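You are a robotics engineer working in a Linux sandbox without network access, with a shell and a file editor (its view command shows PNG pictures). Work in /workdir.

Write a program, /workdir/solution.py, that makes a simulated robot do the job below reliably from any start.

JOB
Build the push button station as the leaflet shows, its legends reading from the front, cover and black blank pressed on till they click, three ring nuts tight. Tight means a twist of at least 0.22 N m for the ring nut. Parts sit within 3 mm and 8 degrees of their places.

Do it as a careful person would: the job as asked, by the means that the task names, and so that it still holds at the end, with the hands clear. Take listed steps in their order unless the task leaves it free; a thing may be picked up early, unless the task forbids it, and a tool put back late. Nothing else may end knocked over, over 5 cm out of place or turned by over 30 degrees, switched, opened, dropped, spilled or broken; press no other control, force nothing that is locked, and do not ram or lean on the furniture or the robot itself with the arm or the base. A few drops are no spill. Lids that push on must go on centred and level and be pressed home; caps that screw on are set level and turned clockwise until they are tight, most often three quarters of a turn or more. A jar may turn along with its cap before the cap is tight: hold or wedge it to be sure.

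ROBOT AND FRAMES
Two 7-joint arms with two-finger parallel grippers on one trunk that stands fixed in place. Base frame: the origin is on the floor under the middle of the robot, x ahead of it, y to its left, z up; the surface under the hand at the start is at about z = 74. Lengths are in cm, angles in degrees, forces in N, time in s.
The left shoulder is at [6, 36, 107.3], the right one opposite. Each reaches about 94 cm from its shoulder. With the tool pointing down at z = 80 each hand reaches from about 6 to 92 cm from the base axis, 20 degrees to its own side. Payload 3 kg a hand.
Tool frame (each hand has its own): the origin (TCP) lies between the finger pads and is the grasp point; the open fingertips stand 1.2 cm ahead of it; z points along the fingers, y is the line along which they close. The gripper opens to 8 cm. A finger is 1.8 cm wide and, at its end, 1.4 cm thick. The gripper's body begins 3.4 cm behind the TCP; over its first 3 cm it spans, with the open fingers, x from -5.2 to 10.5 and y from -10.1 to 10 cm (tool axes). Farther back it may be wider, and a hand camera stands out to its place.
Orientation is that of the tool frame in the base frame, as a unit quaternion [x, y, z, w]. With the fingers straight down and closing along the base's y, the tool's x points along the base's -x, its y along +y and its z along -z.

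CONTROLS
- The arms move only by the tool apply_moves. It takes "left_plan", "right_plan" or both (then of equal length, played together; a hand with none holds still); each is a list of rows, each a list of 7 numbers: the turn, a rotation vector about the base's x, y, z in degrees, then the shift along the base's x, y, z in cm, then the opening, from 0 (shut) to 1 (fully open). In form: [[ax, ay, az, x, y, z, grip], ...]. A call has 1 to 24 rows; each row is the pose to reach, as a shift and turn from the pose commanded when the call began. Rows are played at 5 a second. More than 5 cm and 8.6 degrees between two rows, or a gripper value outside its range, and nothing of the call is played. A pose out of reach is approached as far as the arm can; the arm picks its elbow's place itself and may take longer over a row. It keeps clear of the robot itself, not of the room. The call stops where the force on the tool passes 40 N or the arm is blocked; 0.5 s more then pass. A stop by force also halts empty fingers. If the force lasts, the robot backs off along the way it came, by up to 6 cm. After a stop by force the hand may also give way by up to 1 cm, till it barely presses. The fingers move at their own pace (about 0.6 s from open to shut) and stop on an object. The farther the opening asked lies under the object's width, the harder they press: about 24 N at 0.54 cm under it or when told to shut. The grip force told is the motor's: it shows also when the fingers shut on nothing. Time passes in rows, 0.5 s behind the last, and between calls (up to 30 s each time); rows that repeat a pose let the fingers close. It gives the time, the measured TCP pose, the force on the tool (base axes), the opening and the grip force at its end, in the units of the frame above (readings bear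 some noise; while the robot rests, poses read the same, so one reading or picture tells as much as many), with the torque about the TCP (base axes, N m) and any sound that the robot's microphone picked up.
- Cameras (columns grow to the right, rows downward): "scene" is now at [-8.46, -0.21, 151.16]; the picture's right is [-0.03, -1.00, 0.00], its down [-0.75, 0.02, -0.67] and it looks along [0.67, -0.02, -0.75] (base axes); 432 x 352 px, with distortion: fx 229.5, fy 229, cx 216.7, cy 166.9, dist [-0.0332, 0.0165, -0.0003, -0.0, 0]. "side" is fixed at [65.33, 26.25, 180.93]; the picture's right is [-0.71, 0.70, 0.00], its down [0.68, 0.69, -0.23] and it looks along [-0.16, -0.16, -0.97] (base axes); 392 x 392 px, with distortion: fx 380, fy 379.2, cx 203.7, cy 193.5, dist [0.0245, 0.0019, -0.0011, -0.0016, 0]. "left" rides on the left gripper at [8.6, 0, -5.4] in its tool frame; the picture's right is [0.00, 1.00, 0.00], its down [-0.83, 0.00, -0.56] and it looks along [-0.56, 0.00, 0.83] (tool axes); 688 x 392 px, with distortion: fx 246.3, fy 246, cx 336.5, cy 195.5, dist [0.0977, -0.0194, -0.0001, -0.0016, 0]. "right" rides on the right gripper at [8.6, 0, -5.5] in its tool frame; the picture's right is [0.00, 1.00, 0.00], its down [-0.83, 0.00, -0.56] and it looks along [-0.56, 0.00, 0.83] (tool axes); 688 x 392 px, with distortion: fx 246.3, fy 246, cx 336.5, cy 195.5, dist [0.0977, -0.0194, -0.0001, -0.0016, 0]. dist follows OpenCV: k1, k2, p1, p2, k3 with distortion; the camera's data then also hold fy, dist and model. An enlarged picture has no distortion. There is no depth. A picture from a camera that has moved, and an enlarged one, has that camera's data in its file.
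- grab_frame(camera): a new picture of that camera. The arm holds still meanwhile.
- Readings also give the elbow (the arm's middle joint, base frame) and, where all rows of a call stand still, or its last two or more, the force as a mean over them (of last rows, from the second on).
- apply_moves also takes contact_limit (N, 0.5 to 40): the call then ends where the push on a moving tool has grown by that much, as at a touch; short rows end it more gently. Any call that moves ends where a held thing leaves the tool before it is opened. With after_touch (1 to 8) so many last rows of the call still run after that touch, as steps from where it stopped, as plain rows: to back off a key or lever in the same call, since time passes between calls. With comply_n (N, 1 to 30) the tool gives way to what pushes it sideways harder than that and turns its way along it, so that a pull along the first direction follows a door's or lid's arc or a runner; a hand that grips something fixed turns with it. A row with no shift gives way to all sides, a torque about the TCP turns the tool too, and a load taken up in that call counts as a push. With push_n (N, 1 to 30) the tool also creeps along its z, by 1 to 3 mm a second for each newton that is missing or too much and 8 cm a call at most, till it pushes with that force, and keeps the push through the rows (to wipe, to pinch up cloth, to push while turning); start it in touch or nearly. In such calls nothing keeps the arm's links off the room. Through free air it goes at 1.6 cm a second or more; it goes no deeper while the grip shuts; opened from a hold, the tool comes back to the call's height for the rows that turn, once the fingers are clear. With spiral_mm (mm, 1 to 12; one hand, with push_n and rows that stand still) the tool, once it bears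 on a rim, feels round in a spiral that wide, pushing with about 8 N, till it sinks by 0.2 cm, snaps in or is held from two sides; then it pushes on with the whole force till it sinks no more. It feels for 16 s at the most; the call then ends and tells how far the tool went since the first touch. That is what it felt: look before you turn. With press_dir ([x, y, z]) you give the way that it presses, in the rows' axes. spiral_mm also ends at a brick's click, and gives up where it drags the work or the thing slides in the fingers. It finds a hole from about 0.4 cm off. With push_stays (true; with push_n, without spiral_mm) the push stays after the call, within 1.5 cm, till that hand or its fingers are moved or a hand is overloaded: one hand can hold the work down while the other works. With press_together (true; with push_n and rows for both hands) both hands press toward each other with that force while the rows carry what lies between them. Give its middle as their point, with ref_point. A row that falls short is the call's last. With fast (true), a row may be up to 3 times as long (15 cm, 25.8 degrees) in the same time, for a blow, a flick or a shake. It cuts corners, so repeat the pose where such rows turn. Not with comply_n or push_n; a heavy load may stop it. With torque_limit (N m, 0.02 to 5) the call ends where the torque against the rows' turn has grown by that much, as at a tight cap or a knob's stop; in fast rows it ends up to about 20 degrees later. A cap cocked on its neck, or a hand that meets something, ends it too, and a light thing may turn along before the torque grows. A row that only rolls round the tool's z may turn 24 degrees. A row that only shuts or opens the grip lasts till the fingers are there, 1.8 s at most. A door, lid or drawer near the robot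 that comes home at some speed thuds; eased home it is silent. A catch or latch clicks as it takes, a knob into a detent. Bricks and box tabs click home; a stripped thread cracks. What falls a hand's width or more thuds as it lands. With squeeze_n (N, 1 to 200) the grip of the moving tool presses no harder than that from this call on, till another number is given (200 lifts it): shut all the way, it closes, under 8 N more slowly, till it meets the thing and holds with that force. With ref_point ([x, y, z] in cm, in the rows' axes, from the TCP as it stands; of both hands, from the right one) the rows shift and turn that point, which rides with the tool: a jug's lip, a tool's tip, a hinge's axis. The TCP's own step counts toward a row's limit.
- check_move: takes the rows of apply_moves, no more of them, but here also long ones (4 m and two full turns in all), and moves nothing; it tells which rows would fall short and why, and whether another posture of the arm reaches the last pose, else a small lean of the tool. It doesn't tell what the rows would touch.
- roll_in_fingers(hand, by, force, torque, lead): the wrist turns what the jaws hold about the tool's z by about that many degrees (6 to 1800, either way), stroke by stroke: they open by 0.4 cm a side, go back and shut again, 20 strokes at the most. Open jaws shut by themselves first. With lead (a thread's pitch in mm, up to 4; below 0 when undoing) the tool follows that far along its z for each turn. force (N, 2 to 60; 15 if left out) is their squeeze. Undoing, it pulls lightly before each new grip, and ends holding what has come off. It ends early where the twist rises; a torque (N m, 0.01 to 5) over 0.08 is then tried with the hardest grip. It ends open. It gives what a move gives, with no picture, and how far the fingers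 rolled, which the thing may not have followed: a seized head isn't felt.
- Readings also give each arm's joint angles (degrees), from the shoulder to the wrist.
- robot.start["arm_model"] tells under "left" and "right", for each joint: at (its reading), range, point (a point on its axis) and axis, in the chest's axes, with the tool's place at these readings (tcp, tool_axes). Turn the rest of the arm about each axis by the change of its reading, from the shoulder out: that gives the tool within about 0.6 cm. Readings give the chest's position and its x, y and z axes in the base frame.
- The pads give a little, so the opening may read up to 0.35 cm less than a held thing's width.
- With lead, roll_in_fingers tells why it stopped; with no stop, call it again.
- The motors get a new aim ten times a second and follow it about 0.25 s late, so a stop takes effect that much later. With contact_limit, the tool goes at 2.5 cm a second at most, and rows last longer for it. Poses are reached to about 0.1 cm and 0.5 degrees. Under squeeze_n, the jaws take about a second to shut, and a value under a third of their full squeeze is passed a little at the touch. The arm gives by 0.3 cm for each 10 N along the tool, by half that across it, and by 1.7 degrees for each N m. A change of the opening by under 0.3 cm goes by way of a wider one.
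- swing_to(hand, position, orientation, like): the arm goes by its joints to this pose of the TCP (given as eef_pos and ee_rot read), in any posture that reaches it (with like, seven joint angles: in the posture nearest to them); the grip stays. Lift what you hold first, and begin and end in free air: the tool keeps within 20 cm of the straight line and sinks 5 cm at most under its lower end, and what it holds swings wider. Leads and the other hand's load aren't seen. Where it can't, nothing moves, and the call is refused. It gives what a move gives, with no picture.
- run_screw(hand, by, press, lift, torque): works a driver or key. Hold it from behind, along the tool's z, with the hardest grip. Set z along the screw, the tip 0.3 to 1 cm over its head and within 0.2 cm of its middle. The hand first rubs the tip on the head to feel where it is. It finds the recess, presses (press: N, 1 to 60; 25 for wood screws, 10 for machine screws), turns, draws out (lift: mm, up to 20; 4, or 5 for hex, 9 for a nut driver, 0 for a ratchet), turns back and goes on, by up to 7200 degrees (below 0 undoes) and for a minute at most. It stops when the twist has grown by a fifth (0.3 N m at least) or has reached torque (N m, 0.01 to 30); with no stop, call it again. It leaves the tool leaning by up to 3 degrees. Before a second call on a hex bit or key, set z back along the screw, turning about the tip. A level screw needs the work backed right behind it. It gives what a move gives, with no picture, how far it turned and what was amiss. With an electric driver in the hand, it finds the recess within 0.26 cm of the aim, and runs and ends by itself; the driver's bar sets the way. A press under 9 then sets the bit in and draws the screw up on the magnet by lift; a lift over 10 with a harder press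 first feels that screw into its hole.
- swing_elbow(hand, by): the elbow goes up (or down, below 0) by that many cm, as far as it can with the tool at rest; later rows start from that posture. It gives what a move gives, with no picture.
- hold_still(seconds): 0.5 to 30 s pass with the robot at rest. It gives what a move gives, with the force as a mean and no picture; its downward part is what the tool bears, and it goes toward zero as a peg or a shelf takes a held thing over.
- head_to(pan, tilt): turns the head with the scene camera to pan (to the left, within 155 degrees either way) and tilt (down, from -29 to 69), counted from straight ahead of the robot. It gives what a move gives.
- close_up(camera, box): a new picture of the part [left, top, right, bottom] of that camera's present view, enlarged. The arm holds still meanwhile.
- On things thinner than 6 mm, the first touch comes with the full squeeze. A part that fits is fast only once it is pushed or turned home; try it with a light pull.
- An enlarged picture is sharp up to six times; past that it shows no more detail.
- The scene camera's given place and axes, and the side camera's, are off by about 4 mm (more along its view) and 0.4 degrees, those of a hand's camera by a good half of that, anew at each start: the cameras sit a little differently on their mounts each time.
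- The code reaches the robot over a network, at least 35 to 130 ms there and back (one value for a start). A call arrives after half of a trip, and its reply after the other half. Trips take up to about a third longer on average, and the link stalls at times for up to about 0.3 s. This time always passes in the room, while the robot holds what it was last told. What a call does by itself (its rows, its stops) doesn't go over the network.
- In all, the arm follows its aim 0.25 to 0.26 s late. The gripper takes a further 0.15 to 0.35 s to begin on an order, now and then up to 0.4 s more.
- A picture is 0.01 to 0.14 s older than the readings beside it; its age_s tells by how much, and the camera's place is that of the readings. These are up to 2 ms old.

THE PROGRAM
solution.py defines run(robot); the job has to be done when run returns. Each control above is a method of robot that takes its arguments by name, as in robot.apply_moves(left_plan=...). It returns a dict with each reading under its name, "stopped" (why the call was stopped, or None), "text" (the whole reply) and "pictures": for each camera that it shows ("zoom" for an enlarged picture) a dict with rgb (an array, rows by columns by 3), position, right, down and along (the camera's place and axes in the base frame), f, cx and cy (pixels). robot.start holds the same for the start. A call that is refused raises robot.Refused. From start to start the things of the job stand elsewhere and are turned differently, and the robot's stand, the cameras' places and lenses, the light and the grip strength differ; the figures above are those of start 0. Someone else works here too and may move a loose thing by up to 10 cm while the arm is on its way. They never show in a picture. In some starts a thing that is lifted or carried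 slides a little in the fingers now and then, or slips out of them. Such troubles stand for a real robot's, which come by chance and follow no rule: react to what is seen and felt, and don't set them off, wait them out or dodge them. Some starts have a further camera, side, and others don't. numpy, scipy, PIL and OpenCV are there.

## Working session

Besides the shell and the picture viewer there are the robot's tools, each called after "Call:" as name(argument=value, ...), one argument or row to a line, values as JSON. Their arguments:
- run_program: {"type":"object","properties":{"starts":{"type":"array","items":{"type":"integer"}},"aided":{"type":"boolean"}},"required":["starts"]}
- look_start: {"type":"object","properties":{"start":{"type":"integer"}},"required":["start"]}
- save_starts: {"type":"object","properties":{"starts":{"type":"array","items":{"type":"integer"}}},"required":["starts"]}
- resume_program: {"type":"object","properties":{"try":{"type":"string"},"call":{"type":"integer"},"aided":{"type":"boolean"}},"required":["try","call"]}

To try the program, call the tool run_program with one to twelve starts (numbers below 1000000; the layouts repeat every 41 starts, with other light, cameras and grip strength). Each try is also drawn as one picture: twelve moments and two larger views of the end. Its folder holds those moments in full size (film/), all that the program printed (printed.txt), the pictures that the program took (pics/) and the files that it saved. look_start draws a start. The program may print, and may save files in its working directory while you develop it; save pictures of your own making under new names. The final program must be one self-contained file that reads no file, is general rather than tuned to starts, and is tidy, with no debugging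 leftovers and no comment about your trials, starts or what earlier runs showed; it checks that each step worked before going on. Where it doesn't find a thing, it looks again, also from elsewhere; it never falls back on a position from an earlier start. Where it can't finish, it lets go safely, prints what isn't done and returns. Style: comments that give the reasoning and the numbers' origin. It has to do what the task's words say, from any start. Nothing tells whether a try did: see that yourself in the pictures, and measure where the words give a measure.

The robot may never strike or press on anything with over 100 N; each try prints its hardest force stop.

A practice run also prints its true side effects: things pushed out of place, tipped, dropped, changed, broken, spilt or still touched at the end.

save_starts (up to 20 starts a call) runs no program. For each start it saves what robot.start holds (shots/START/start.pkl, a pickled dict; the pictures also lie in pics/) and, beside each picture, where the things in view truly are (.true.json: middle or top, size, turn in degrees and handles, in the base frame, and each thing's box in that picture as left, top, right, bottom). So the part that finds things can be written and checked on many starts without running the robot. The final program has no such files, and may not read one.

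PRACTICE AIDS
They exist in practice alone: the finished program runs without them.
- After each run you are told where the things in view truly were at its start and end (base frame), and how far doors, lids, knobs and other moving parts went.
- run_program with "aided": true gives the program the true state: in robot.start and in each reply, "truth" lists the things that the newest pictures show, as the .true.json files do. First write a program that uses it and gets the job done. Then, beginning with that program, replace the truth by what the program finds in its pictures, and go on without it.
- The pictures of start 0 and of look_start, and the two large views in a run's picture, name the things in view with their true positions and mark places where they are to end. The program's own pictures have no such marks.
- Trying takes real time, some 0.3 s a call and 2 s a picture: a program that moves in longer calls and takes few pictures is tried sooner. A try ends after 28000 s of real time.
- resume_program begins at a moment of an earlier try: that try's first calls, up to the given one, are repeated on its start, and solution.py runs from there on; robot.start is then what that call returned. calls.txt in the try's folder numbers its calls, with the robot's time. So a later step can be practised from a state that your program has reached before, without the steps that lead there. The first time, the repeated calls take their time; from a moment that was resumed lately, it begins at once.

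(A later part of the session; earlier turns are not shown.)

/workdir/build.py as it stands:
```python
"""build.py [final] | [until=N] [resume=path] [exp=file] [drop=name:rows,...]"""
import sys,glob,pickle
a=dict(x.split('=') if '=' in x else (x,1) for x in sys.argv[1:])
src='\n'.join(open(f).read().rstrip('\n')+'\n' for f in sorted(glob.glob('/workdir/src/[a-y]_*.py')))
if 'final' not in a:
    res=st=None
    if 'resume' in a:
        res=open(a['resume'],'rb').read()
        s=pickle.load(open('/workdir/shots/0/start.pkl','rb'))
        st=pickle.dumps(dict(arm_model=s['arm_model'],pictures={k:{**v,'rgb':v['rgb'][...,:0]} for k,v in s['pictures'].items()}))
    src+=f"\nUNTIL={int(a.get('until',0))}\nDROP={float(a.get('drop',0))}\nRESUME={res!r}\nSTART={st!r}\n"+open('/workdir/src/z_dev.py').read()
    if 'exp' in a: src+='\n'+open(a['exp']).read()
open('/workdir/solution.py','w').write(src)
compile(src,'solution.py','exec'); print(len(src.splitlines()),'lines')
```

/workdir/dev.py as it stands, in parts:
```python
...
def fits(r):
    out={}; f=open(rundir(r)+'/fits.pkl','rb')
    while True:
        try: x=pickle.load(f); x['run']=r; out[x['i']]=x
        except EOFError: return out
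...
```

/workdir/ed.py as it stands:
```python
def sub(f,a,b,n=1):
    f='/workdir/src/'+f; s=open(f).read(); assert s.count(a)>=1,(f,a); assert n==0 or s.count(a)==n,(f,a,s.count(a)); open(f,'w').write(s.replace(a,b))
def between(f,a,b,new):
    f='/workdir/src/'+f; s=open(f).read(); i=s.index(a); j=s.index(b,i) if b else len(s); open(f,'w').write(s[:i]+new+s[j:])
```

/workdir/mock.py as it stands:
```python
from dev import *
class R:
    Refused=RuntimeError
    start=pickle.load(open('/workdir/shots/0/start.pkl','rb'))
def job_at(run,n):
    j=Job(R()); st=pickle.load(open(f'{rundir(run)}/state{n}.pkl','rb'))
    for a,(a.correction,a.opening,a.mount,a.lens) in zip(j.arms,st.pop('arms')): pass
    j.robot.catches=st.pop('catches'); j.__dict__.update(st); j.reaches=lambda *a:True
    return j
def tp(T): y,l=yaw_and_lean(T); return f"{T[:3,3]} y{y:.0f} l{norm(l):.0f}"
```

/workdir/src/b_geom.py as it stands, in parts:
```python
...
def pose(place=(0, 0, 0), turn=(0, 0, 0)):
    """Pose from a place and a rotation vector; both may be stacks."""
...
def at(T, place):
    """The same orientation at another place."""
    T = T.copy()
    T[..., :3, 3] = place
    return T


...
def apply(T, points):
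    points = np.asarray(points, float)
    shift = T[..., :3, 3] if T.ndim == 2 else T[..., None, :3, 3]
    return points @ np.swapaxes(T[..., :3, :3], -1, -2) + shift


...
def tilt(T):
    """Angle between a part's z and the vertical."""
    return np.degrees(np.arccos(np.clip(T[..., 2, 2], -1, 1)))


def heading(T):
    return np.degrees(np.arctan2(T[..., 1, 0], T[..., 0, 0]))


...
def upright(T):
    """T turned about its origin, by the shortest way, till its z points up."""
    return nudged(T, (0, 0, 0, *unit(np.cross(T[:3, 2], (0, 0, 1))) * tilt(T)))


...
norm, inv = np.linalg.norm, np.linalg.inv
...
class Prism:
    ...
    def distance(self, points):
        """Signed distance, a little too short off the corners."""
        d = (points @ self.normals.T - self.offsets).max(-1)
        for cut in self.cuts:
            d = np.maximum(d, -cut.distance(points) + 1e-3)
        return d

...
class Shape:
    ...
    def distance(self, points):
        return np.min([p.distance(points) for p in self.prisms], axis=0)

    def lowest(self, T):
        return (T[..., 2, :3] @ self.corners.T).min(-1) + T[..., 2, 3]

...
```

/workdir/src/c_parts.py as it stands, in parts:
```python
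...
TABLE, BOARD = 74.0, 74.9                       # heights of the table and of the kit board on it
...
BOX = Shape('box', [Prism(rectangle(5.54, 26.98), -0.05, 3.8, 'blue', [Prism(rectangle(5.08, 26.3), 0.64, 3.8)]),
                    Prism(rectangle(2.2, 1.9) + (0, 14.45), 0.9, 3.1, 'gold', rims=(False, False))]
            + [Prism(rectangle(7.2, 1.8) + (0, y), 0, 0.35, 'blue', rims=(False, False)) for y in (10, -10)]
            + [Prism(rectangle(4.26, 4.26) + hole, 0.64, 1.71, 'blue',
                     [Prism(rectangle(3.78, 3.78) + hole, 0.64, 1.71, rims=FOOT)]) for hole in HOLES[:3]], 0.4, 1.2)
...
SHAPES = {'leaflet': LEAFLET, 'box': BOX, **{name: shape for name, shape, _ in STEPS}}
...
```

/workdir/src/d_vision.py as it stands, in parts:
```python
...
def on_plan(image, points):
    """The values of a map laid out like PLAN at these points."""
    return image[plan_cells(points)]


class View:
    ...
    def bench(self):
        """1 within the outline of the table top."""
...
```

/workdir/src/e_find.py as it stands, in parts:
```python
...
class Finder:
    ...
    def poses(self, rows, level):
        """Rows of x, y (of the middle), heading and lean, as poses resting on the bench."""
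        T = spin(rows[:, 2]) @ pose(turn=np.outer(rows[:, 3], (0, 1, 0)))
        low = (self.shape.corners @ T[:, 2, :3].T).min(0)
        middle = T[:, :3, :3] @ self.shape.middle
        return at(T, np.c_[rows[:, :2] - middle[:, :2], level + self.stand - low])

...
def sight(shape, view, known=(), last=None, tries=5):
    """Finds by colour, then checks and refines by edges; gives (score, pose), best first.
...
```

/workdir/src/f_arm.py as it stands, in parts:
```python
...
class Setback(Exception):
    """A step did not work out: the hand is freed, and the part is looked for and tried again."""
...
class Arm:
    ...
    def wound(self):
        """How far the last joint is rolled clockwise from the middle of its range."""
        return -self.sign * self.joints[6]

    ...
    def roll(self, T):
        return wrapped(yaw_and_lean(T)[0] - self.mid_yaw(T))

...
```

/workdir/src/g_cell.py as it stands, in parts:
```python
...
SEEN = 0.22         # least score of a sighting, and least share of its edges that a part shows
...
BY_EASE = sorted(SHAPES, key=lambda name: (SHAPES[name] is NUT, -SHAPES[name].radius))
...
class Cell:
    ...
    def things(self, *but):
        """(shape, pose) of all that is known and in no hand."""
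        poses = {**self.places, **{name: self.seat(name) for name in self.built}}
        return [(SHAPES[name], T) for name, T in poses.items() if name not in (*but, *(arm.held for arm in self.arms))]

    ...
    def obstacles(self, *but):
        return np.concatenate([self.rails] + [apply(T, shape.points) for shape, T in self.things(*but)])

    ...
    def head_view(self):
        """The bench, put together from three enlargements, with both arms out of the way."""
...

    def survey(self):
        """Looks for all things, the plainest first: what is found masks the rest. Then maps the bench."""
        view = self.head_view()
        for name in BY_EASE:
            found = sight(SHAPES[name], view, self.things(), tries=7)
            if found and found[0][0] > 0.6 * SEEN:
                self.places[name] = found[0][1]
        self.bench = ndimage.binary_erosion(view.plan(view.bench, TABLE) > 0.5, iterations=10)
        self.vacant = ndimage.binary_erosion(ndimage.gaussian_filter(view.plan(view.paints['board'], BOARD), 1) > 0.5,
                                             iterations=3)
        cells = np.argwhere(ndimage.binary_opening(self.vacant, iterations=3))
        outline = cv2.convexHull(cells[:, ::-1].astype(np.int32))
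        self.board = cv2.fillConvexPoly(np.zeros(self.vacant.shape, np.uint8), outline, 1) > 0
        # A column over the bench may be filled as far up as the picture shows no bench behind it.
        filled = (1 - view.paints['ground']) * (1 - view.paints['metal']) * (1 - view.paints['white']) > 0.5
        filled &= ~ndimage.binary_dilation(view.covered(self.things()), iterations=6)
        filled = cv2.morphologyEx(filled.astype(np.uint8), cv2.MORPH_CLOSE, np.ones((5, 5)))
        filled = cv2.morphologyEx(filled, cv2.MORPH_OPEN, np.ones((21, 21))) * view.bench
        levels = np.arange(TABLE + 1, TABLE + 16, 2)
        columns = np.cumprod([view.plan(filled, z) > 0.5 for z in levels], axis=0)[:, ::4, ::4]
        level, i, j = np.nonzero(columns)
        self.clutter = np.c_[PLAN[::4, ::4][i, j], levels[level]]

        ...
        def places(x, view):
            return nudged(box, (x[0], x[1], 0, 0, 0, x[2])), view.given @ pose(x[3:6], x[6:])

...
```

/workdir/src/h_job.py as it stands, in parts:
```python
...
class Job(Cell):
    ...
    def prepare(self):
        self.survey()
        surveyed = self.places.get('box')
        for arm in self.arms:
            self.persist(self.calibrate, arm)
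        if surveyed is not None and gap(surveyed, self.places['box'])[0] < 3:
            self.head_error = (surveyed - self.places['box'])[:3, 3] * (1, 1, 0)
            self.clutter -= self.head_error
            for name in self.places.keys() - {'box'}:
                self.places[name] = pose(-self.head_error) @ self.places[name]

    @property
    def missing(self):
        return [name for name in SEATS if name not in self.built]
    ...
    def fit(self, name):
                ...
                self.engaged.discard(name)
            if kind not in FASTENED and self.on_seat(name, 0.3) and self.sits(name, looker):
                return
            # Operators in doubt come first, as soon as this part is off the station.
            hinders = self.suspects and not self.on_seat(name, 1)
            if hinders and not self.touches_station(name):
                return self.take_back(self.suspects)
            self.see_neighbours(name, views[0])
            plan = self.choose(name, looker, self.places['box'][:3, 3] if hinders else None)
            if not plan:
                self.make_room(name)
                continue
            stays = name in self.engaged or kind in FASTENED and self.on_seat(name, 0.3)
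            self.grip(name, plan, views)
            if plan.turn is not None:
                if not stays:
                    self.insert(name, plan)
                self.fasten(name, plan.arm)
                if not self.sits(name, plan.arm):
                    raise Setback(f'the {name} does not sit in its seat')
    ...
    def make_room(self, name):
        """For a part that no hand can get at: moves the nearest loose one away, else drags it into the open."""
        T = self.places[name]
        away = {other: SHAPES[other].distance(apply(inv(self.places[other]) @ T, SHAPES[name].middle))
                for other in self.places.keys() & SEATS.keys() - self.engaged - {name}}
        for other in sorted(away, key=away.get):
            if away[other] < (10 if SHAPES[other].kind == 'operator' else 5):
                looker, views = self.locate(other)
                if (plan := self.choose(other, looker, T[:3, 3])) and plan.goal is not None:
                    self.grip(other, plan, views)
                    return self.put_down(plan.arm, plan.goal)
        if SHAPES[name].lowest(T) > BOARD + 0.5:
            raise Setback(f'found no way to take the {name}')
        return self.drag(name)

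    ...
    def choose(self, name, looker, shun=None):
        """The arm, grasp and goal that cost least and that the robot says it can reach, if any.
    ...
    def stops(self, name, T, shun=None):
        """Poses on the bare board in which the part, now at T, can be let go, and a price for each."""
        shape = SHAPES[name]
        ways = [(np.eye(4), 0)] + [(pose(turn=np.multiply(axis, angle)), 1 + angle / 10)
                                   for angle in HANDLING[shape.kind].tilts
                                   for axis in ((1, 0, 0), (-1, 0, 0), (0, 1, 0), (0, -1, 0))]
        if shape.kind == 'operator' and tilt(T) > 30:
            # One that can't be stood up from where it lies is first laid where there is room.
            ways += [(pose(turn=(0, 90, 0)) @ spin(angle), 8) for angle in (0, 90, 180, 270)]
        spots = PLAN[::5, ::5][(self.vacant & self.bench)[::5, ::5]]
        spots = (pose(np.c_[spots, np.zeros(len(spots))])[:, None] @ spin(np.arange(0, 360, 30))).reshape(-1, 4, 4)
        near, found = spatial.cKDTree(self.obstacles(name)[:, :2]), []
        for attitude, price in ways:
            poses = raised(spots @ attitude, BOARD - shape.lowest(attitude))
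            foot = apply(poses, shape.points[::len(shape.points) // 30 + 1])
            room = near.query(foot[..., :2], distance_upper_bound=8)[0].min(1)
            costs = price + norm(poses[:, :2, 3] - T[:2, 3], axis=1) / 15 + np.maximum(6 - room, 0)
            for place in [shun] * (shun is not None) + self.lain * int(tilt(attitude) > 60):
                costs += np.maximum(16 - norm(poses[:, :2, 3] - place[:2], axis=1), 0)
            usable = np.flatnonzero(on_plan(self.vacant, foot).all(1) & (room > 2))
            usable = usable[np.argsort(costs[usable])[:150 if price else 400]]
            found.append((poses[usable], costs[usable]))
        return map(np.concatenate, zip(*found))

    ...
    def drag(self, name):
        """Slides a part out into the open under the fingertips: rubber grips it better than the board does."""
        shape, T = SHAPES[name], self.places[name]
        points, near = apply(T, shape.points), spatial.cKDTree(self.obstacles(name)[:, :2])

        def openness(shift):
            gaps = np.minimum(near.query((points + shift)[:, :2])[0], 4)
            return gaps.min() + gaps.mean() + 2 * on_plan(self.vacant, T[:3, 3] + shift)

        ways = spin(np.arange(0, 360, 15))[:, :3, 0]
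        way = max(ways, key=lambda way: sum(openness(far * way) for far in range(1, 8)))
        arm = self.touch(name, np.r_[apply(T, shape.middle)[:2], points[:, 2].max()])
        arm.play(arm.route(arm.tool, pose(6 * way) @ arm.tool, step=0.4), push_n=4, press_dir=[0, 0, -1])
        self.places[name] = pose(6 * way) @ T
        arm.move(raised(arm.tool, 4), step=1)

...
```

```bash
cd /workdir && cat > tmp/p.py <<'E'
from ed import *
g='src/g_cell.py'; h='src/h_job.py'; f='src/f_arm.py'
sub(g,'''    def survey(self):
        """Looks for all things, the plainest first: what is found masks the rest. Then maps the bench."""
        view = self.head_view()
        for name in BY_EASE:
            found = sight(SHAPES[name], view, self.things(), tries=7)
            if found and found[0][0] > 0.6 * SEEN:
                self.places[name] = found[0][1]
        self.bench =''','''    def survey(self):
        """Looks for all things, the plainest first, as what is found masks the rest; gives the view."""
        view = self.head_view()
        for name in BY_EASE:
            found = sight(SHAPES[name], view, self.things(), tries=7)
            if found and found[0][0] > 0.6 * SEEN:
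                self.places[name] = found[0][1]
        self.map_bench(view)
        return view

    def map_bench(self, view):
        self.bench =''')
sub(h,'''        self.survey()
        surveyed = self.places.get('box')''','''        view = self.survey()
        surveyed = self.places.get('box')''')
sub(h,'''            self.clutter -= self.head_error
            for name in self.places.keys() - {'box'}:
                self.places[name] = pose(-self.head_error) @ self.places[name]
''','''            for name in self.places.keys() - {'box'}:
                self.places[name] = pose(-self.head_error) @ self.places[name]
            view.camera = pose(-self.head_error) @ view.camera
            self.map_bench(view)
''')
sub(h,'''            plan = self.choose(name, looker, self.places['box'][:3, 3] if hinders else None)
            if not plan:
                self.make_room(name)
''','''            shun = self.places['box'][:3, 3] if hinders else None
            if not (plan := self.choose(name, looker, shun)):
                # This brings the arms back to a plain posture, and shows the room that the built parts have left.
                self.map_bench(self.head_view())
                plan = self.choose(name, looker, shun)
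            if not plan:
                self.make_room(name)
''')
sub(h,'''        if SHAPES[name].lowest(T) > BOARD + 0.5:
            raise Setback(f'found no way to take the {name}')
''','''        if BOX.distance(apply(inv(self.places['box']), (*apply(T, SHAPES[name].middle)[:2], BOARD + 0.3))) < 0:
            raise Setback(f'found no way to take the {name} off the station')
''')
sub(h,'''        near, found = spatial.cKDTree(self.obstacles(name)[:, :2]), []
        for attitude''','''        near, found = spatial.cKDTree(np.r_[self.obstacles(name), self.clutter][:, :2]), []
        for attitude''')
sub(h,'''            costs = price + norm(poses[:, :2, 3] - T[:2, 3], axis=1) / 15 + np.maximum(6 - room, 0)
''','''            # The cover is so long that an end of it may have to stand out over the board's edge.
            overhang = 1 - on_plan(self.vacant, foot).mean(1)
            clear = on_plan(self.vacant | self.bench & ~self.board, foot).all(1) & (overhang < 0.3) & (room > 2)
            costs = price + norm(poses[:, :2, 3] - T[:2, 3], axis=1) / 15 + np.maximum(6 - room, 0) + 20 * overhang
''')
sub(h,'''            usable = np.flatnonzero(on_plan(self.vacant, foot).all(1) & (room > 2))
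            usable = usable[np.argsort(costs[usable])[:150 if price else 400]]
''','''            usable = np.flatnonzero(clear)[np.argsort(costs[clear])[:150 if price else 400]]
''')
sub(f,'''"""How far the last joint is rolled clockwise from the middle of its range."""''','''"""How far the last joint is rolled clockwise. It can go at least 119 degrees either way."""''')
E
./py tmp/p.py && python3 build.py && cat > tmp/c.py <<'E'
from mock import *
print(BOX.distance(np.array([(0,0,.3),(2.7,13,.3),(3.2,0,.3),(0,14,.3)])))
for run,st,fi in (('036_start128',195,81),('036_start99',134,66)):
    j=job_at(run,st); name='cover'
    F=fits(run); j.places[name]=F[fi]['R']
    T=j.places[name]
    stops,costs=j.stops(name,T)
    print(run,len(stops), sorted(Counter(round(float(heading(s))) for s in stops if tilt(s)<5).items()))
    j.reaches=lambda arm,*p: max(abs(arm.roll(q)) for q in p)<150
    for step in range(4):
        t=time.time(); T=j.places[name]; p=j.choose(name,j.arms[0])
        if not p: print('none'); break
        print(f'{time.time()-t:.1f}s',p.arm.side,'pick',tp(T@p.grasp),round(p.width,2),'place',tp(p.goal@p.grasp),round(tilt(p.goal)),p.turn is not None)
        if p.turn is not None: break
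        j.places[name]=at(upright(p.goal),(*p.goal[:2,3],BOARD))
E
./py tmp/c.py; cat dev.py | head -40
```

```text
left {'at': [8.21, -0.69, 5.14, 129.58, 0.07, 51.11, 13.31], 'range': [[-164.0, 164.0], [-99.0, 99.0], [-164.0, 164.0], [6.0, 174.0], [-164.0, 164.0], [-33.0, 179.0], [-209.0, 119.0]]}
right {'at': [14.68, 6.26, 4.83, 114.5, -0.61, 59.26, 19.79], 'range': [[-164.0, 164.0], [-99.0, 99.0], [-164.0, 164.0], [6.0, 174.0], [-164.0, 164.0], [-33.0, 179.0], [-209.0, 119.0]]}
left [(-24, 0.2, 171), (156, 3.9, -9)]
right [(-176, inf, 6), (4, 0.2, -174)]
{'left': array([1.192, 4.948]), 'right': array([  inf, 2.177])}
left [(179, inf, -179), (-1, 0.6, 1)]
right [(5, 0.6, 3), (-175, inf, -177)]
{'left': array([inf, inf]), 'right': array([inf, inf])}
import sys,pickle,cv2,numpy as np,time,glob
sys.path.insert(0,'/workdir')
from mont import mont
src='\n'.join(open(f).read() for f in sorted(glob.glob('/workdir/src/[a-y]_*.py')))
exec(compile(src,'sol','exec'),globals())
np.set_printoptions(precision=3,suppress=True,linewidth=170)
def draw(view,items,scale=1):
    im=cv2.resize(view.rgb[...,::-1].copy(),None,fx=scale,fy=scale,interpolation=cv2.INTER_CUBIC)
    for sh,T in items:
        for u in (view.project(apply(T,visible_edges(sh,T,view)[:,:3]))+.5)*scale-.5:
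            cv2.circle(im,(int(round(u[0]*16)),int(round(u[1]*16))),12,(255,0,255),-1,cv2.LINE_AA,4)
    return im
def rundir(r): return r if r.startswith('/') else sorted(glob.glob(f'/workdir/runs/{r}*'))[0] if not __import__('os').path.isdir(f'/workdir/runs/{r}') else f'/workdir/runs/{r}'
def load(r): return pickle.load(open(f'/workdir/runs/{r}/log.pkl','rb'))
def shape_of(n,built=()):
    return fingers(n[1]) if isinstance(n,tuple) else station_shape(built) if n=='station' else SHAPES[n]
def fits(r):
    out={}; f=open(rundir(r)+'/fits.pkl','rb')
    while True:
        try: x=pickle.load(f); x['run']=r; out[x['i']]=x
        except EOFError: return out
def views_of(x):
    vs=[]
    for d in x['views']:
        v=View(dict(d['pic'],rgb=cv2.imread(f"{rundir(x['run'])}/v{d['n']:03d}.png")[...,::-1].copy())); v.camera=d['camera']; v.tool=d['tool']; v.n=d['n']
        v.blockers=[(shape_of(n,x['built']),T) for n,T in d['blockers']]; vs.append(v)
    return vs
def survey_of(L):
    wide=dict(L[0][1]); wide.pop('dist',None)
    return View(stitched(wide,[l[1] for l in L if l[0]=='tile']))
PAL=dict(board=(90,130,90),wood=(90,130,160),red=(0,0,255),green=(0,255,0),gold=(0,220,255),blue=(255,80,0),black=(0,0,0),white=(255,255,255),metal=(255,0,255))
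def classes(v):
    m=np.stack([v.paints[k]*(.9 if k=='metal' else 1) for k in PAL]+[np.full(v.rgb.shape[:2],.4)])
    return np.array(list(PAL.values())+[(255,255,0)],np.uint8)[m.argmax(0)]Traceback (most recent call last):
  File "/workdir/tmp/p.py", line 3, in <module>
    sub(g,'''    def survey(self):
    ~~~^^^^^^^^^^^^^^^^^^^^^^^^^^^
            """Looks for all things, the plainest first: what is found masks the rest. Then maps the bench."""
            ^^^^^^^^^^^^^^^^^^^^^^^^^^^^^^^^^^^^^^^^^^^^^^^^^^^^^^^^^^^^^^^^^^^^^^^^^^^^^^^^^^^^^^^^^^^^^^^^^^
    ...<15 lines>...
        def map_bench(self, view):
        ^^^^^^^^^^^^^^^^^^^^^^^^^^
            self.bench =''')
            ^^^^^^^^^^^^^^^^
  File "/workdir/ed.py", line 2, in sub
    f='/workdir/src/'+f; s=open(f).read(); assert s.count(a)>=1,(f,a); assert n==0 or s.count(a)==n,(f,a,s.count(a)); open(f,'w').write(s.replace(a,b))
                           ~~~~^^^
FileNotFoundError: [Errno 2] No such file or directory: '/workdir/src/src/g_cell.py'
```

```bash
cd /workdir && sed -i "s#'src/#'#g" tmp/p.py && ./py tmp/p.py && python3 build.py && cat > tmp/c.py <<'E'
from mock import *
print(BOX.distance(np.array([(0,0,.3),(2.7,13,.3),(3.2,0,.3),(0,14,.3)])))
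for run,st,fi in (('036_start128',195,81),('036_start99',134,66)):
    j=job_at(run,st); name='cover'
    F=fits(run); j.places[name]=F[fi]['R']
    T=j.places[name]
    stops,costs=j.stops(name,T)
    print(run,len(stops), sorted(Counter(round(float(heading(s))) for s in stops if tilt(s)<5).items()))
    j.reaches=lambda arm,*p: max(abs(arm.roll(q)) for q in p)<150
    for step in range(4):
        t=time.time(); T=j.places[name]; p=j.choose(name,j.arms[0])
        if not p: print('none'); break
        print(f'{time.time()-t:.1f}s',p.arm.side,'pick',tp(T@p.grasp),round(p.width,2),'place',tp(p.goal@p.grasp),round(tilt(p.goal)),p.turn is not None)
        if p.turn is not None: break
        j.places[name]=at(upright(p.goal),(*p.goal[:2,3],BOARD))
E
./py tmp/c.py
```

```text
2245 lines
[-0.339 -0.07   0.43   0.51 ]
036_start128 212 [(-120, 2), (-90, 2), (60, 3), (90, 4), (150, 2), (180, 2)]
0.5s left pick [65.323 -0.057 77.52 ] y-100 l2 5.59 place [53.5  33.   76.21] y-0 l0 0 False
0.0s left pick [53.5 33.  76.7] y180 l0 5.59 place [52.94   1.983 80.097] y-90 l0 0 True
036_start99 499 [(-120, 2), (-60, 5), (-30, 1), (0, 3), (60, 1), (120, 13), (150, 4), (180, 4)]
none
```

```bash
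cd /workdir && cat > tmp/exp.py <<'E'
_ch = Job.choose; _bp = Job.best_plan; _N = Counter()
_MODE = int(np.random.default_rng().integers(3))
def _choose(self, name, looker, shun=None):
    if name == 'cover':
        _N['c'] += 1
        if _MODE == 0 and _N['c'] <= 2: print('forced drag'); return None
    return _ch(self, name, looker, shun)
def _best(self, name, holds, picks, goals, costs, height, turns=None):
    if name == 'cover' and turns is not None and _MODE and _N['c'] <= 1: print('forced stop'); return None
    return _bp(self, name, holds, picks, goals, costs, height, turns)
Job.choose = _choose; Job.best_plan = _best
E
python3 build.py until=4 exp=tmp/exp.py
```

```text
2257 lines
```

Call:
run_program(
  starts=[169,210,131,137,141,129],
  aided=true,
)

```text
start 169: the program ran to its end; ended at 332 s after 198 calls; force stops 0; side effects: none; picture: runs/037_start169/film.png
truly, at the start (base frame, cm): white button operator middle [35.8, 10.7, 77.4], turned -94.0 degrees; white legend plate middle [44.0, -23.0, 75.9], turned -90.0 degrees; green button operator middle [39.3, 35.6, 78.3], turned -164.0 degrees; green legend plate middle [44.0, -30.0, 75.9], turned -90.0 degrees; red button operator middle [48.4, 24.9, 78.3], turned -90.0 degrees; red legend plate middle [44.0, -16.0, 75.9], turned -90.0 degrees; station cover middle [65.4, -0.1, 76.5], turned 80.0 degrees; ring nut middle [55.0, -17.5, 75.4], turned -90.0 degrees; ring nut middle [60.0, -23.7, 75.4], turned -90.0 degrees; ring nut middle [55.0, -29.9, 75.4], turned -90.0 degrees; black hole blank middle [66.4, 20.5, 75.7], turned -136.0 degrees; station box middle [53.0, 3.0, 76.8], turned -90.0 degrees; green kit board middle [54.0, 2.0, 75.0], turned -90.0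 degrees
truly, at the end (base frame, cm): white button operator middle [52.5, 11.8, 78.9], turned 180.0 degrees; white legend plate middle [44.0, -23.0, 75.9], turned -90.0 degrees; green button operator middle [52.6, 5.3, 78.9], turned 180.0 degrees; green legend plate middle [44.0, -30.0, 75.9], turned -90.0 degrees; red button operator middle [52.6, -1.2, 78.9], turned -90.0 degrees; red legend plate middle [44.0, -16.0, 75.9], turned -90.0 degrees; station cover middle [53.0, 2.0, 79.1], turned -90.0 degrees; ring nut middle [55.0, -17.5, 75.4], turned -90.0 degrees; ring nut middle [60.0, -23.7, 75.4], turned -90.0 degrees; ring nut middle [55.0, -29.9, 75.4], turned -90.0 degrees; black hole blank middle [66.4, 20.5, 75.7], turned -136.0 degrees; station box middle [53.0, 3.0, 76.8], turned -90.0 degrees; green kit board middle [54.0, 2.0, 75.0], turned -90.0 degrees; leaflet middle [92.7, 4.4, 87.3], turned -91.0 degrees; orange relay middle [61.9, -77.2, 77.7], turned -90.0 degrees
forced stop
stopped as asked
t 331.4 wall 313

start 210: the program ran to its end; ended at 365 s after 205 calls; force stops 0; side effects: none; picture: runs/037_start210/film.png
truly, at the start (base frame, cm): white button operator middle [35.8, 10.7, 77.4], turned -94.0 degrees; white legend plate middle [44.0, -23.0, 75.9], turned -90.0 degrees; green button operator middle [39.3, 35.6, 78.3], turned -164.0 degrees; green legend plate middle [44.0, -30.0, 75.9], turned -90.0 degrees; red button operator middle [48.4, 24.9, 78.3], turned -90.0 degrees; red legend plate middle [44.0, -16.0, 75.9], turned -90.0 degrees; station cover middle [65.4, -0.1, 76.5], turned 80.0 degrees; ring nut middle [55.0, -17.5, 75.4], turned -90.0 degrees; ring nut middle [60.0, -23.7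, 75.4], turned -90.0 degrees; ring nut middle [55.0, -29.9, 75.4], turned -90.0 degrees; black hole blank middle [66.4, 20.5, 75.7], turned -136.0 degrees; station box middle [53.0, 3.0, 76.8], turned -90.0 degrees; green kit board middle [54.0, 2.0, 75.0], turned -90.0 degrees
truly, at the end (base frame, cm): white button operator middle [52.6, 11.7, 78.9], turned -180.0 degrees; white legend plate middle [44.0, -23.0, 75.9], turned -90.0 degrees; green button operator middle [52.6, 5.3, 78.9], turned -180.0 degrees; green legend plate middle [44.0, -30.0, 75.9], turned -90.0 degrees; red button operator middle [52.6, -1.3, 78.9], turned -90.0 degrees; red legend plate middle [44.0, -16.0, 75.9], turned -90.0 degrees; station cover middle [53.0, 2.0, 79.1], turned -90.0 degrees; ring nut middle [55.0, -17.5, 75.4], turned -90.0 degrees; ring nut middle [60.0, -23.7, 75.4], turned -90.0 degrees; ring nut middle [55.0, -29.9, 75.4], turned -90.0 degrees; black hole blank middle [66.4, 20.5, 75.7], turned -136.0 degrees; station box middle [53.0, 3.0, 76.8], turned -90.0 degrees; green kit board middle [54.0, 2.0, 75.0], turned -90.0 degrees; leaflet middle [92.7, 4.3, 87.3], turned -91.0 degrees; orange relay middle [61.9, -77.2, 77.7], turned -90.0 degrees
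Setback: the red operator slipped out of the fingers
forced stop
Setback: the cover slipped out of the fingers
stopped as asked
t 364.8 wall 375

start 131: the program ran to its end; ended at 280 s after 169 calls; force stops 0; side effects: none; picture: runs/037_start131/film.png
truly, at the start (base frame, cm): white button operator middle [35.8, -9.9, 77.4], turned 12.0 degrees; white legend plate middle [44.0, -33.0, 75.9], turned -90.0 degrees; green button operator middle [69.4, 31.9, 77.4], turned 66.0 degrees; green legend plate middle [44.0, -40.0, 75.9], turned -90.0 degrees; red button operator middle [43.5, 7.9, 78.3], turned -96.0 degrees; red legend plate middle [44.0, -26.0, 75.9], turned -90.0 degrees; station cover middle [65.7, -7.7, 76.5], turned -78.0 degrees; ring nut middle [55.0, -27.5, 75.4], turned -90.0 degrees; ring nut middle [59.2, -33.0, 75.4], turned 77.0 degrees; ring nut middle [55.0, -39.9, 75.4], turned -90.0 degrees; black hole blank middle [65.0, 12.0, 75.7], turned -90.0 degrees; station box middle [53.0, -7.0, 76.8], turned -90.0 degrees; green kit board middle [54.0, -8.0, 75.0], turned -90.0 degrees
truly, at the end (base frame, cm): white button operator middle [52.6, 1.7, 78.9], turned 90.0 degrees; white legend plate middle [44.0, -33.0, 75.9], turned -90.0 degrees; green button operator middle [52.6, -4.7, 78.9], turned 0.0 degrees; green legend plate middle [44.0, -40.0, 75.9], turned -90.0 degrees; red button operator middle [52.7, -11.2, 78.9], turned -180.0 degrees; red legend plate middle [44.0, -26.0, 75.9], turned -90.0 degrees; station cover middle [53.0, -8.0, 79.1], turned -90.0 degrees; ring nut middle [55.0, -27.5, 75.4], turned -90.0 degrees; ring nut middle [59.2, -33.0, 75.4], turned 77.0 degrees; ring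 nut middle [55.0, -39.9, 75.4], turned -90.0 degrees; black hole blank middle [65.0, 12.0, 75.7], turned -90.0 degrees; station box middle [53.0, -7.0, 76.8], turned -90.0 degrees; green kit board middle [54.0, -8.0, 75.0], turned -90.0 degrees; leaflet middle [91.3, -1.3, 87.3], turned -79.0 degrees
forced stop
stopped as asked
t 279.8 wall 262

start 137: the program ran to its end; ended at 387 s after 206 calls; force stops 0; side effects: none; picture: runs/037_start137/film.png
truly, at the start (base frame, cm): white button operator middle [64.3, 23.2, 78.3], turned 53.0 degrees; white legend plate middle [39.0, -33.0, 75.9], turned -90.0 degrees; green button operator middle [52.5, 17.6, 78.3], turned 78.0 degrees; green legend plate middle [39.0, -40.0, 75.9], turned -90.0 degrees; red button operator middle [40.0, -10.5, 78.3], turned 77.0 degrees; red legend plate middle [39.0, -26.0, 75.9], turned -90.0 degrees; station cover middle [60.8, -11.8, 76.5], turned -109.0 degrees; ring nut middle [50.0, -27.5, 75.4], turned -90.0 degrees; ring nut middle [55.0, -33.7, 75.4], turned -90.0 degrees; ring nut middle [50.0, -39.9, 75.4], turned -90.0 degrees; black hole blank middle [60.0, 12.0, 75.7], turned -90.0 degrees; station box middle [48.0, -7.0, 76.8], turned -90.0 degrees; green kit board middle [49.0, -8.0, 75.0], turned -90.0 degrees; blue work shirt middle [61.7, -57.7, 78.4]; leaflet middle [87.1, -19.9, 87.3], turned -73.0 degrees
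truly, at the end (base frame, cm): white button operator middle [47.5, 1.8, 78.9], turned 90.0 degrees; white legend plate middle [39.0, -33.0, 75.9], turned -90.0 degrees; green button operator middle [47.5, -4.7, 78.9], turned 90.0 degrees; green legend plate middle [39.0, -40.0, 75.9], turned -90.0 degrees; red button operator middle [47.5, -11.2, 78.9], turned 90.0 degrees; red legend plate middle [39.0, -26.0, 75.9], turned -90.0 degrees; station cover middle [47.9, -8.0, 79.1], turned -90.0 degrees; ring nut middle [50.0, -27.5, 75.4], turned -90.0 degrees; ring nut middle [55.0, -33.7, 75.4], turned -90.0 degrees; ring nut middle [50.0, -39.9, 75.4], turned -90.0 degrees; black hole blank middle [60.0, 12.0, 75.7], turned -90.0 degrees; station box middle [47.9, -7.0, 76.8], turned -90.0 degrees; green kit board middle [49.0, -8.0, 75.0], turned -90.0 degrees; leaflet middle [87.1, -19.9, 87.3], turned -73.0 degrees
forced stop
Setback: a finger met something on the way to the cover
stopped as asked
t 386.5 wall 390

start 141: the program ran to its end; ended at 315 s after 192 calls; force stops 0; side effects: none; picture: runs/037_start141/film.png
truly, at the start (base frame, cm): white button operator middle [40.1, 2.2, 77.4], turned 13.0 degrees; white legend plate middle [49.0, -43.0, 75.9], turned -90.0 degrees; green button operator middle [80.6, -9.3, 77.4], turned 0.0 degrees; green legend plate middle [49.0, -50.0, 75.9], turned -90.0 degrees; red button operator middle [49.9, 2.3, 78.3], turned 57.0 degrees; red legend plate middle [49.0, -36.0, 75.9], turned -90.0 degrees; station cover middle [70.0, -28.9, 76.2], turned -73.0 degrees; ring nut middle [60.0, -37.5, 75.4], turned -90.0 degrees; ring nut middle [65.0, -43.7, 75.4], turned -90.0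 degrees; ring nut middle [58.7, -47.3, 75.4], turned -136.0 degrees; black hole blank middle [70.0, 2.0, 75.7], turned -90.0 degrees; station box middle [58.0, -17.0, 76.8], turned -90.0 degrees; green kit board middle [59.0, -18.0, 75.0], turned -90.0 degrees
truly, at the end (base frame, cm): white button operator middle [57.6, -8.2, 78.9], turned 0.0 degrees; white legend plate middle [49.0, -43.0, 75.9], turned -90.0 degrees; green button operator middle [57.6, -14.7, 78.9], turned 0.0 degrees; green legend plate middle [49.0, -50.0, 75.9], turned -90.0 degrees; red button operator middle [57.6, -21.3, 78.9], turned 0.0 degrees; red legend plate middle [49.0, -36.0, 75.9], turned -90.0 degrees; station cover middle [58.0, -18.0, 79.1], turned -90.0 degrees; ring nut middle [60.0, -37.5, 75.4], turned -90.0 degrees; ring nut middle [65.0, -43.7, 75.4], turned -90.0 degrees; ring nut middle [58.7, -47.3, 75.4], turned -136.0 degrees; black hole blank middle [70.0, 2.0, 75.7], turned -90.0 degrees; station box middle [58.0, -17.0, 76.8], turned -90.0 degrees; green kit board middle [59.0, -18.0, 75.0], turned -90.0 degrees; leaflet middle [96.8, -18.1, 87.3], turned -94.0 degrees
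Setback: the green operator slipped out of the fingers
Setback: the green operator is no longer where it was
forced stop
stopped as asked
t 314.7 wall 325

start 129: the program ran to its end; ended at 299 s after 179 calls; force stops 1, the hardest at 40 N; side effects: none; picture: runs/037_start129/film.png
truly, at the start (base frame, cm): white button operator middle [30.1, 12.1, 78.3], turned -76.0 degrees; white legend plate middle [34.0, -38.0, 75.9], turned -90.0 degrees; green button operator middle [29.5, 18.3, 78.3], turned 120.0 degrees; green legend plate middle [34.0, -45.0, 75.9], turned -90.0 degrees; red button operator middle [64.8, -12.5, 77.4], turned -97.0 degrees; red legend plate middle [34.0, -31.0, 75.9], turned -90.0 degrees; station cover middle [54.8, -13.0, 76.5], turned -90.0 degrees; ring nut middle [45.0, -32.5, 75.4], turned -90.0 degrees; ring nut middle [50.0, -38.7, 75.4], turned -90.0 degrees; ring nut middle [43.9, -40.8, 75.4], turned -85.0 degrees; black hole blank middle [55.0, 7.0, 75.7], turned -90.0 degrees; blue work shirt middle [56.7, -62.7, 78.4]; green kit board middle [44.0, -13.0, 75.0], turned -90.0 degrees; station box middle [43.0, -12.0, 76.8], turned -90.0 degrees; leaflet middle [82.4, -14.1, 87.3], turned -102.0 degrees
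truly, at the end (base frame, cm): white button operator middle [42.5, -3.3, 78.9], turned 180.0 degrees; white legend plate middle [34.0, -38.0, 75.9], turned -90.0 degrees; green button operator middle [42.5, -9.8, 78.9], turned 90.0 degrees; green legend plate middle [34.0, -45.0, 75.9], turned -90.0 degrees; red button operator middle [42.5, -16.3, 78.9], turned -90.0 degrees; red legend plate middle [34.0, -31.0, 75.9], turned -90.0 degrees; station cover middle [42.9, -13.0, 79.1], turned -90.0 degrees; ring nut middle [45.0, -32.5, 75.4], turned -90.0 degrees; ring nut middle [50.0, -38.7, 75.4], turned -90.0 degrees; ring nut middle [43.9, -40.8, 75.4], turned -85.0 degrees; black hole blank middle [55.0, 7.0, 75.7], turned -90.0 degrees; station box middle [42.9, -12.0, 76.8], turned -90.0 degrees; green kit board middle [44.0, -13.0, 75.0], turned -90.0 degrees; leaflet middle [82.4, -14.1, 87.3], turned -102.0 degrees
Setback: the red operator is no longer where it was
forced drag
forced drag
stopped as asked
t 299.0 wall 311
```

```bash
cd /workdir && grep -n -B14 -A8 "STOP.*\(40\|passes\|force on\)" runs/037_start129/log.txt | grep -v "fit#" | cut -c1-250 | head -50; echo; grep -B12 -A3 "SETBACK" runs/037_start137/log.txt | cut -c1-230
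```

```text
195-[124 217s] FIT cover (wall 228)
196-[124 217s] LOCATE cover (wall 228)
197-[126 221s]   travel.move r 16  [ 48.85 -12.75  92.49] y0.2 l0.1 F [-0.6, -0.1, 0.0] Tz 0.0 w 3.7  J [-43, 9, 70, 139, -14, 39, 38]  
198-[127 221s]   picture v30 tool differs [ 0.01  0.03 -0.  ] 0.09
199-[127 221s]   sight#61 cover v30 [0.79, 0.79] [ 54.8  -12.98  75.69] h-0.0 t0.3 err [0.   0.02 0.16] true y-90.0 t0
200-[128 226s]   travel.move r 20  [ 29.07 -62.98 105.54] y0.0 l0.2 F [0.3, 0.5, 0.2] Tz 0.03 w 3.7  J [-65, -35, 15, 154, 10, 61, -58]  
201-[134 229s] MAKE_ROOM cover (wall 238)
202-[134 229s] DRAG cover (wall 238)
203-[134 229s] TOUCH cover  (wall 238)
204-[136 235s]   travel.move r 23  [ 54.73 -12.78  81.48] y44.5 l0.3 F [0.1, -0.4, -0.5] Tz 0.01 w 0.47  J [-14, 31, 38, 127, -36, 33, 5]  
205-[137 237s]   touch.feel r 5 {'contact_limit': 3} [ 54.87 -13.12  79.12] y45.0 l0.3 F [-0.2, -0.2, -0.4] Tz -0.04 w 0.47    
206-[138 238s]   touch.settle r 2  [ 54.86 -13.02  78.96] y45.0 l0.3 F [1.0, 0.3, -0.1] Tz -0.02 w 0.47    
207-[139 239s]   touch.settle r 2  [ 54.78 -12.98  79.15] y45.0 l0.3 F [0.1, -0.6, -0.6] Tz 0.0 w 0.47    
208-[140 241s]   touch.feel r 12 {'contact_limit': 3} [ 54.8  -13.02  78.57] y45.0 l0.3 F [-0.4, 0.0, 0.7] Tz 0.01 w 0.47   STOP row 7 (right hand): contact 
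209:[141 243s]   make_room.drag r 16 {'push_n': 4, 'press_dir': [0, 0, -1]} [ 56.44 -12.98  78.57] y45.0 l0.3 F [-0.4, -0.3, 0.1] Tz 0.02 w 0.47   STOP row 6 (right hand): the force on the tool passed its limit at 40 N (the readings are from after th
210-[142 244s]   drag.move r 5  [ 56.39 -13.01  82.59] y45.0 l0.3 F [1.2, -0.1, -0.7] Tz 0.03 w 0.47    {'stops so far': '1, the hardest at 40 N'}
211-[142 244s] LOCATE cover (wall 249)
212-[144 247s]   travel.move r 11  [ 54.82 -12.93  92.61] y0.1 l0.2 F [0.2, -0.8, -0.6] Tz 0.02 w 0.47  J [-16, 14, 42, 128, -14, 42, 35]  {'stops so far': '1, the hardest at 40 N'}
213-[145 247s]   picture v35 tool differs [ 0.01  0.03 -0.  ] 0.11
214-[145 247s]   sight#62 cover v35 [0.73, 0.04] [ 55.43 -12.82  75.67] h0.3 t0.7 err [-0.06 -0.02  0.14] true y-90.0 t0
215-[145 247s] CHOOSE cover right  (wall 252)
216-[146 247s]   plan right pick [ 55.45 -12.82  77.47] y90.3 l0.7 w 5.59 place ('[ 43.01 -13.05  80.1 ] y90.0 l0.0', 0) FINAL
217-[146 247s] GRIP cover   (wall 253)
--
223-[149 253s]   grip.move r 2  [ 55.48 -12.87  81.04] y90.2 l0.5 F [0.1, 0.1, -0.2] Tz 0.0 w 6.71    {'stops so far': '1, the hardest at 40 N'}
224-[150 256s]   grip.feel r 9 {'contact_limit': 4} [ 55.39 -12.92  77.55] y90.2 l0.0 F [-0.5, 0.7, 0.5] Tz 0.02 w 6.71    {'stops so far': '1, the hardest at 40 N'}
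225-[151 257s]   grip.settle r 2  [ 55.47 -12.82  77.47] y90.6 l0.0 F [-1.0, 0.5, -0.8] Tz 0.0 w 6.71    {'stops so far': '1, the hardest at 40 N'}
226-[152 258s]   take.shut r 1 {'squeeze_n': 200} [ 55.46 -12.83  77.48] y90.6 l0.0 F [0.0, 0.6, 0.2] Tz -0.05 w 5.62 g42.0   {'stops so far': '1, the hardest at 40 N'}
227-[152 258s] INSERT cover  (wall 261)
228-[153 260s]   lift.feel r 5 {'contact_limit': 8} [ 55.51 -12.83  79.93] y90.6 l0.2 F [-0.9, -0.1, -1.3] Tz 0.01 w 5.62    {'stops so far': '1, the hardest at 40 N'}
229-[155 262s]   carry.move r 7  [ 51.92 -13.04  85.56] y90.2 l0.3 F [-0.3, 0.6, -2.7] Tz -0.03 w 5.62    {'stops so far': '1, the hardest at 40 N'}
230-[156 262s]   picture v37 tool differs [-0.03 -0.03  0.03] 0.14
234-[157 264s]   lower.move r 4  [ 42.86 -13.2   85.69] y90.6 l0.1 F [0.2, 0.8, -2.1] Tz 0.01 w 5.62    {'stops so far': '1, the hardest at 40 N'}
235:[158 266s]   lower.feel r 8 {'contact_limit': 4} [ 42.99 -13.1   82.94] y90.2 l0.0 F [-0.1, -0.2, -1.5] Tz 0.05 w 5.58   STOP row 8 (right hand): contact {'stops so far': '1, the hardest at 40 N'}
236-[159 267s]   lower.settle r 2  [ 42.97 -13.08  82.79] y90.6 l0.2 F [-0.2, 1.2, -1.6] Tz -0.02 w 5.58    {'stops so far': '1, the hardest at 40 N'}
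237-[160 268s]   lower.settle r 2  [ 42.9  -13.13  82.65] y90.0 l0.3 F [0.5, 2.2, -0.2] Tz -0.01 w 5.58    {'stops so far': '1, the hardest at 40 N'}
238:[161 270s]   lower.feel r 23 {'contact_limit': 4} [ 42.86 -13.07  82.02] y90.3 l0.3 F [1.5, 1.3, -1.4] Tz -0.03 w 5.58   STOP row 8 (right hand): contact {'stops so far': '1, the hardest at 40 N'}
239-[162 272s]   lower.press r 6 {'push_n': 5, 'press_dir': [0, 0, -1]} [ 42.9  -13.1   81.93] y90.2 l0.3 F [2.6, 0.9, 2.7] Tz -0.03 w 5.58    {'stops so far': '1, the hardest at 40 N'}
240:[163 276s]   lower.press r 6 {'push_n': 5, 'press_dir': [0, 0, -1], 'spiral_mm': 2} [ 42.97 -12.98  80.74] y90.2 l2.0 F [0.0, 1.8, -3.5] Tz -0.15 w 5.58   STOP row 6 (right hand): it sank and bears again, or is held from two sides {'the right too
241-[164 278s]   insert.move r 6  [ 42.92 -12.94  84.65] y90.2 l2.0 F [0.3, 0.8, -2.2] Tz 0.01 w 5.58    {'heard': 'pop', 'stops so far': '1, the hardest at 40 N'}
242-[166 281s]   carry.move r 10  [ 51.76 -13.22  85.47] y90.3 l0.3 F [-0.4, 0.4, -2.2] Tz -0.02 w 5.58    {'stops so far': '1, the hardest at 40 N'}
243-[167 281s]   picture v38 tool differs [-0.06 -0.03  0.01] 0.14
247-[168 283s]   lower.move r 4  [ 43.15 -12.96  85.57] y90.2 l1.8 F [-0.1, -0.4, -2.1] Tz -0.01 w 5.58    {'stops so far': '1, the hardest at 40 N'}
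248-[169 284s]   lower.feel r 6 {'contact_limit': 4} [ 42.61 -13.07  83.13] y90.2 l2.2 F [0.6, 0.0, -1.7] Tz -0.01 w 5.58    {'stops so far': '1, the hardest at 40 N'}
249-[170 285s]   lower.settle r 2  [ 42.75 -13.04  83.24] y90.2 l2.3 F [-0.3, 0.3, -2.2] Tz 0.02 w 5.58    {'stops so far': '1, the hardest at 40 N'}
250-[171 286s]   lower.settle r 2  [ 42.85 -13.08  83.31] y90.2 l2.3 F [-0.4, 0.0, -2.4] Tz 0.0 w 5.58    {'stops so far': '1, the hardest at 40 N'}
251-[172 287s]   lower.settle r 2  [ 42.84 -13.06  83.22] y90.2 l2.3 F [0.0, 0.2, -2.8] Tz -0.01 w 5.58    {'stops so far': '1, the hardest at 40 N'}
252-[173 288s]   lower.settle r 2  [ 42.87 -12.99  83.29] y90.2 l1.9 F [-0.1, 0.3, -0.7] Tz -0.02 w 5.58    {'stops so far': '1, the hardest at 40 N'}
253-[174 290s]   lower.settle r 2  [ 42.83 -13.09  83.2 ] y90.2 l1.9 F [0.1, 0.2, -1.9] Tz -0.04 w 5.58    {'stops so far': '1, the hardest at 40 N'}
254:[175 295s]   lower.feel r 23 {'contact_limit': 4} [ 42.92 -13.    80.72] y89.8 l2.1 F [0.6, -0.5, -4.9] Tz 0.0 w 5.58   STOP row 23 (right hand): contact {'heard': 'snap', 'stops so far': '1, the hardest at 40 N'}

[138 247s]   travel.move r 17  [32.46 10.25 92.  ] y0.1 l0.1 F [0.5, 0.4, 0.6] Tz 0.02 w 6.88  J [22, 13, 38, 130, -12, 40, 69]  
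[139 247s]   sight#55 cover v27 [0.77, 0.77] [38.45 10.5  74.87] h0.0 t0.1 err [-0.05  0.    0.14] true y-90.0 t0
[139 247s] CHOOSE cover right  (wall 259)
[140 247s]   plan right pick [38.45 10.5  76.67] y90.0 l0.1 w 5.59 place ('[48.   -7.93 80.1 ] y90.2 l0.0', 0) FINAL
[140 247s] GRIP cover   (wall 259)
[141 252s]   travel.move r 17  [38.56 10.39 83.25] y89.9 l0.3 F [0.4, 0.0, 0.2] Tz 0.02 w 6.82  J [12, 34, 42, 121, -37, 39, -10]  
[142 252s]   picture v28 tool differs [-0.06  0.05  0.02] 0.20
[142 252s]   fit#56 grip cover v[28] q0.89 d[-0.06 -0.    0.02] r[ 0.22  0.61 -0.05] -> [38.38 10.51 74.89] h-0.0 t0.8 err [-0.11  0.    0.16] true y-90.0 t0
[142 252s]   fit#57 best_fit cover v[27, 28] q0.85 d[-0.04  0.    0.  ] r[ 0.    0.   -0.04] -> [38.4  10.51 74.9 ] h-0.0 t0.0 err [-0.1   0.01  0.17] true y-90.0 t0
[142 252s]   fit#58 wide cover v[27, 28] q0.86 d[-0.05 -0.01  0.05] r[ 0.06  0.44 -0.01] -> [38.39 10.5  74.92] h0.0 t0.6 err [-0.1  -0.    0.19] true y-90.0 t0
[143 253s]   grip.move r 2  [38.44 10.39 80.19] y89.9 l0.2 F [0.0, -0.2, 0.1] Tz 0.02 w 6.82    
[144 256s]   grip.feel r 9 {'contact_limit': 4} [38.37 10.72 77.76] y90.3 l0.2 F [0.4, -0.5, 0.7] Tz 0.01 w 6.82   STOP row 8 (right hand): contact 
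[144 256s] SETBACK Setback a finger met something on the way to the cover
[144 256s] FREE_HANDS (wall 265)
[145 258s]   persist.free_hands r 6 {'contact_limit': 15} [38.39 10.69 83.68] y90.3 l0.3 F [0.3, -0.1, 0.3] Tz 0.0 w 6.82    
[145 258s] RECHECK (wall 266)
```

```bash
cd /workdir && cat > tmp/p.py <<'E'
from ed import *
sub('h_job.py','''step=0.4), push_n=4, press_dir=[0, 0, -1])''','''step=0.4), push_n=4, press_dir=[0, 0, -1],
                 contact_limit=15)''')
E
./py tmp/p.py; cat > tmp/exp.py <<'E'
_ch = Job.choose; _N = Counter()
def _choose(self, name, looker, shun=None):
    _N[name] += 1
    if name in ('white operator', 'cover') and _N[name] <= 2: print('forced drag'); return None
    return _ch(self, name, looker, shun)
Job.choose = _choose
E
python3 build.py until=4 exp=tmp/exp.py; awk 'length>120{print FILENAME": "FNR}' src/[a-h]_*.py
```

```text
2253 lines
```

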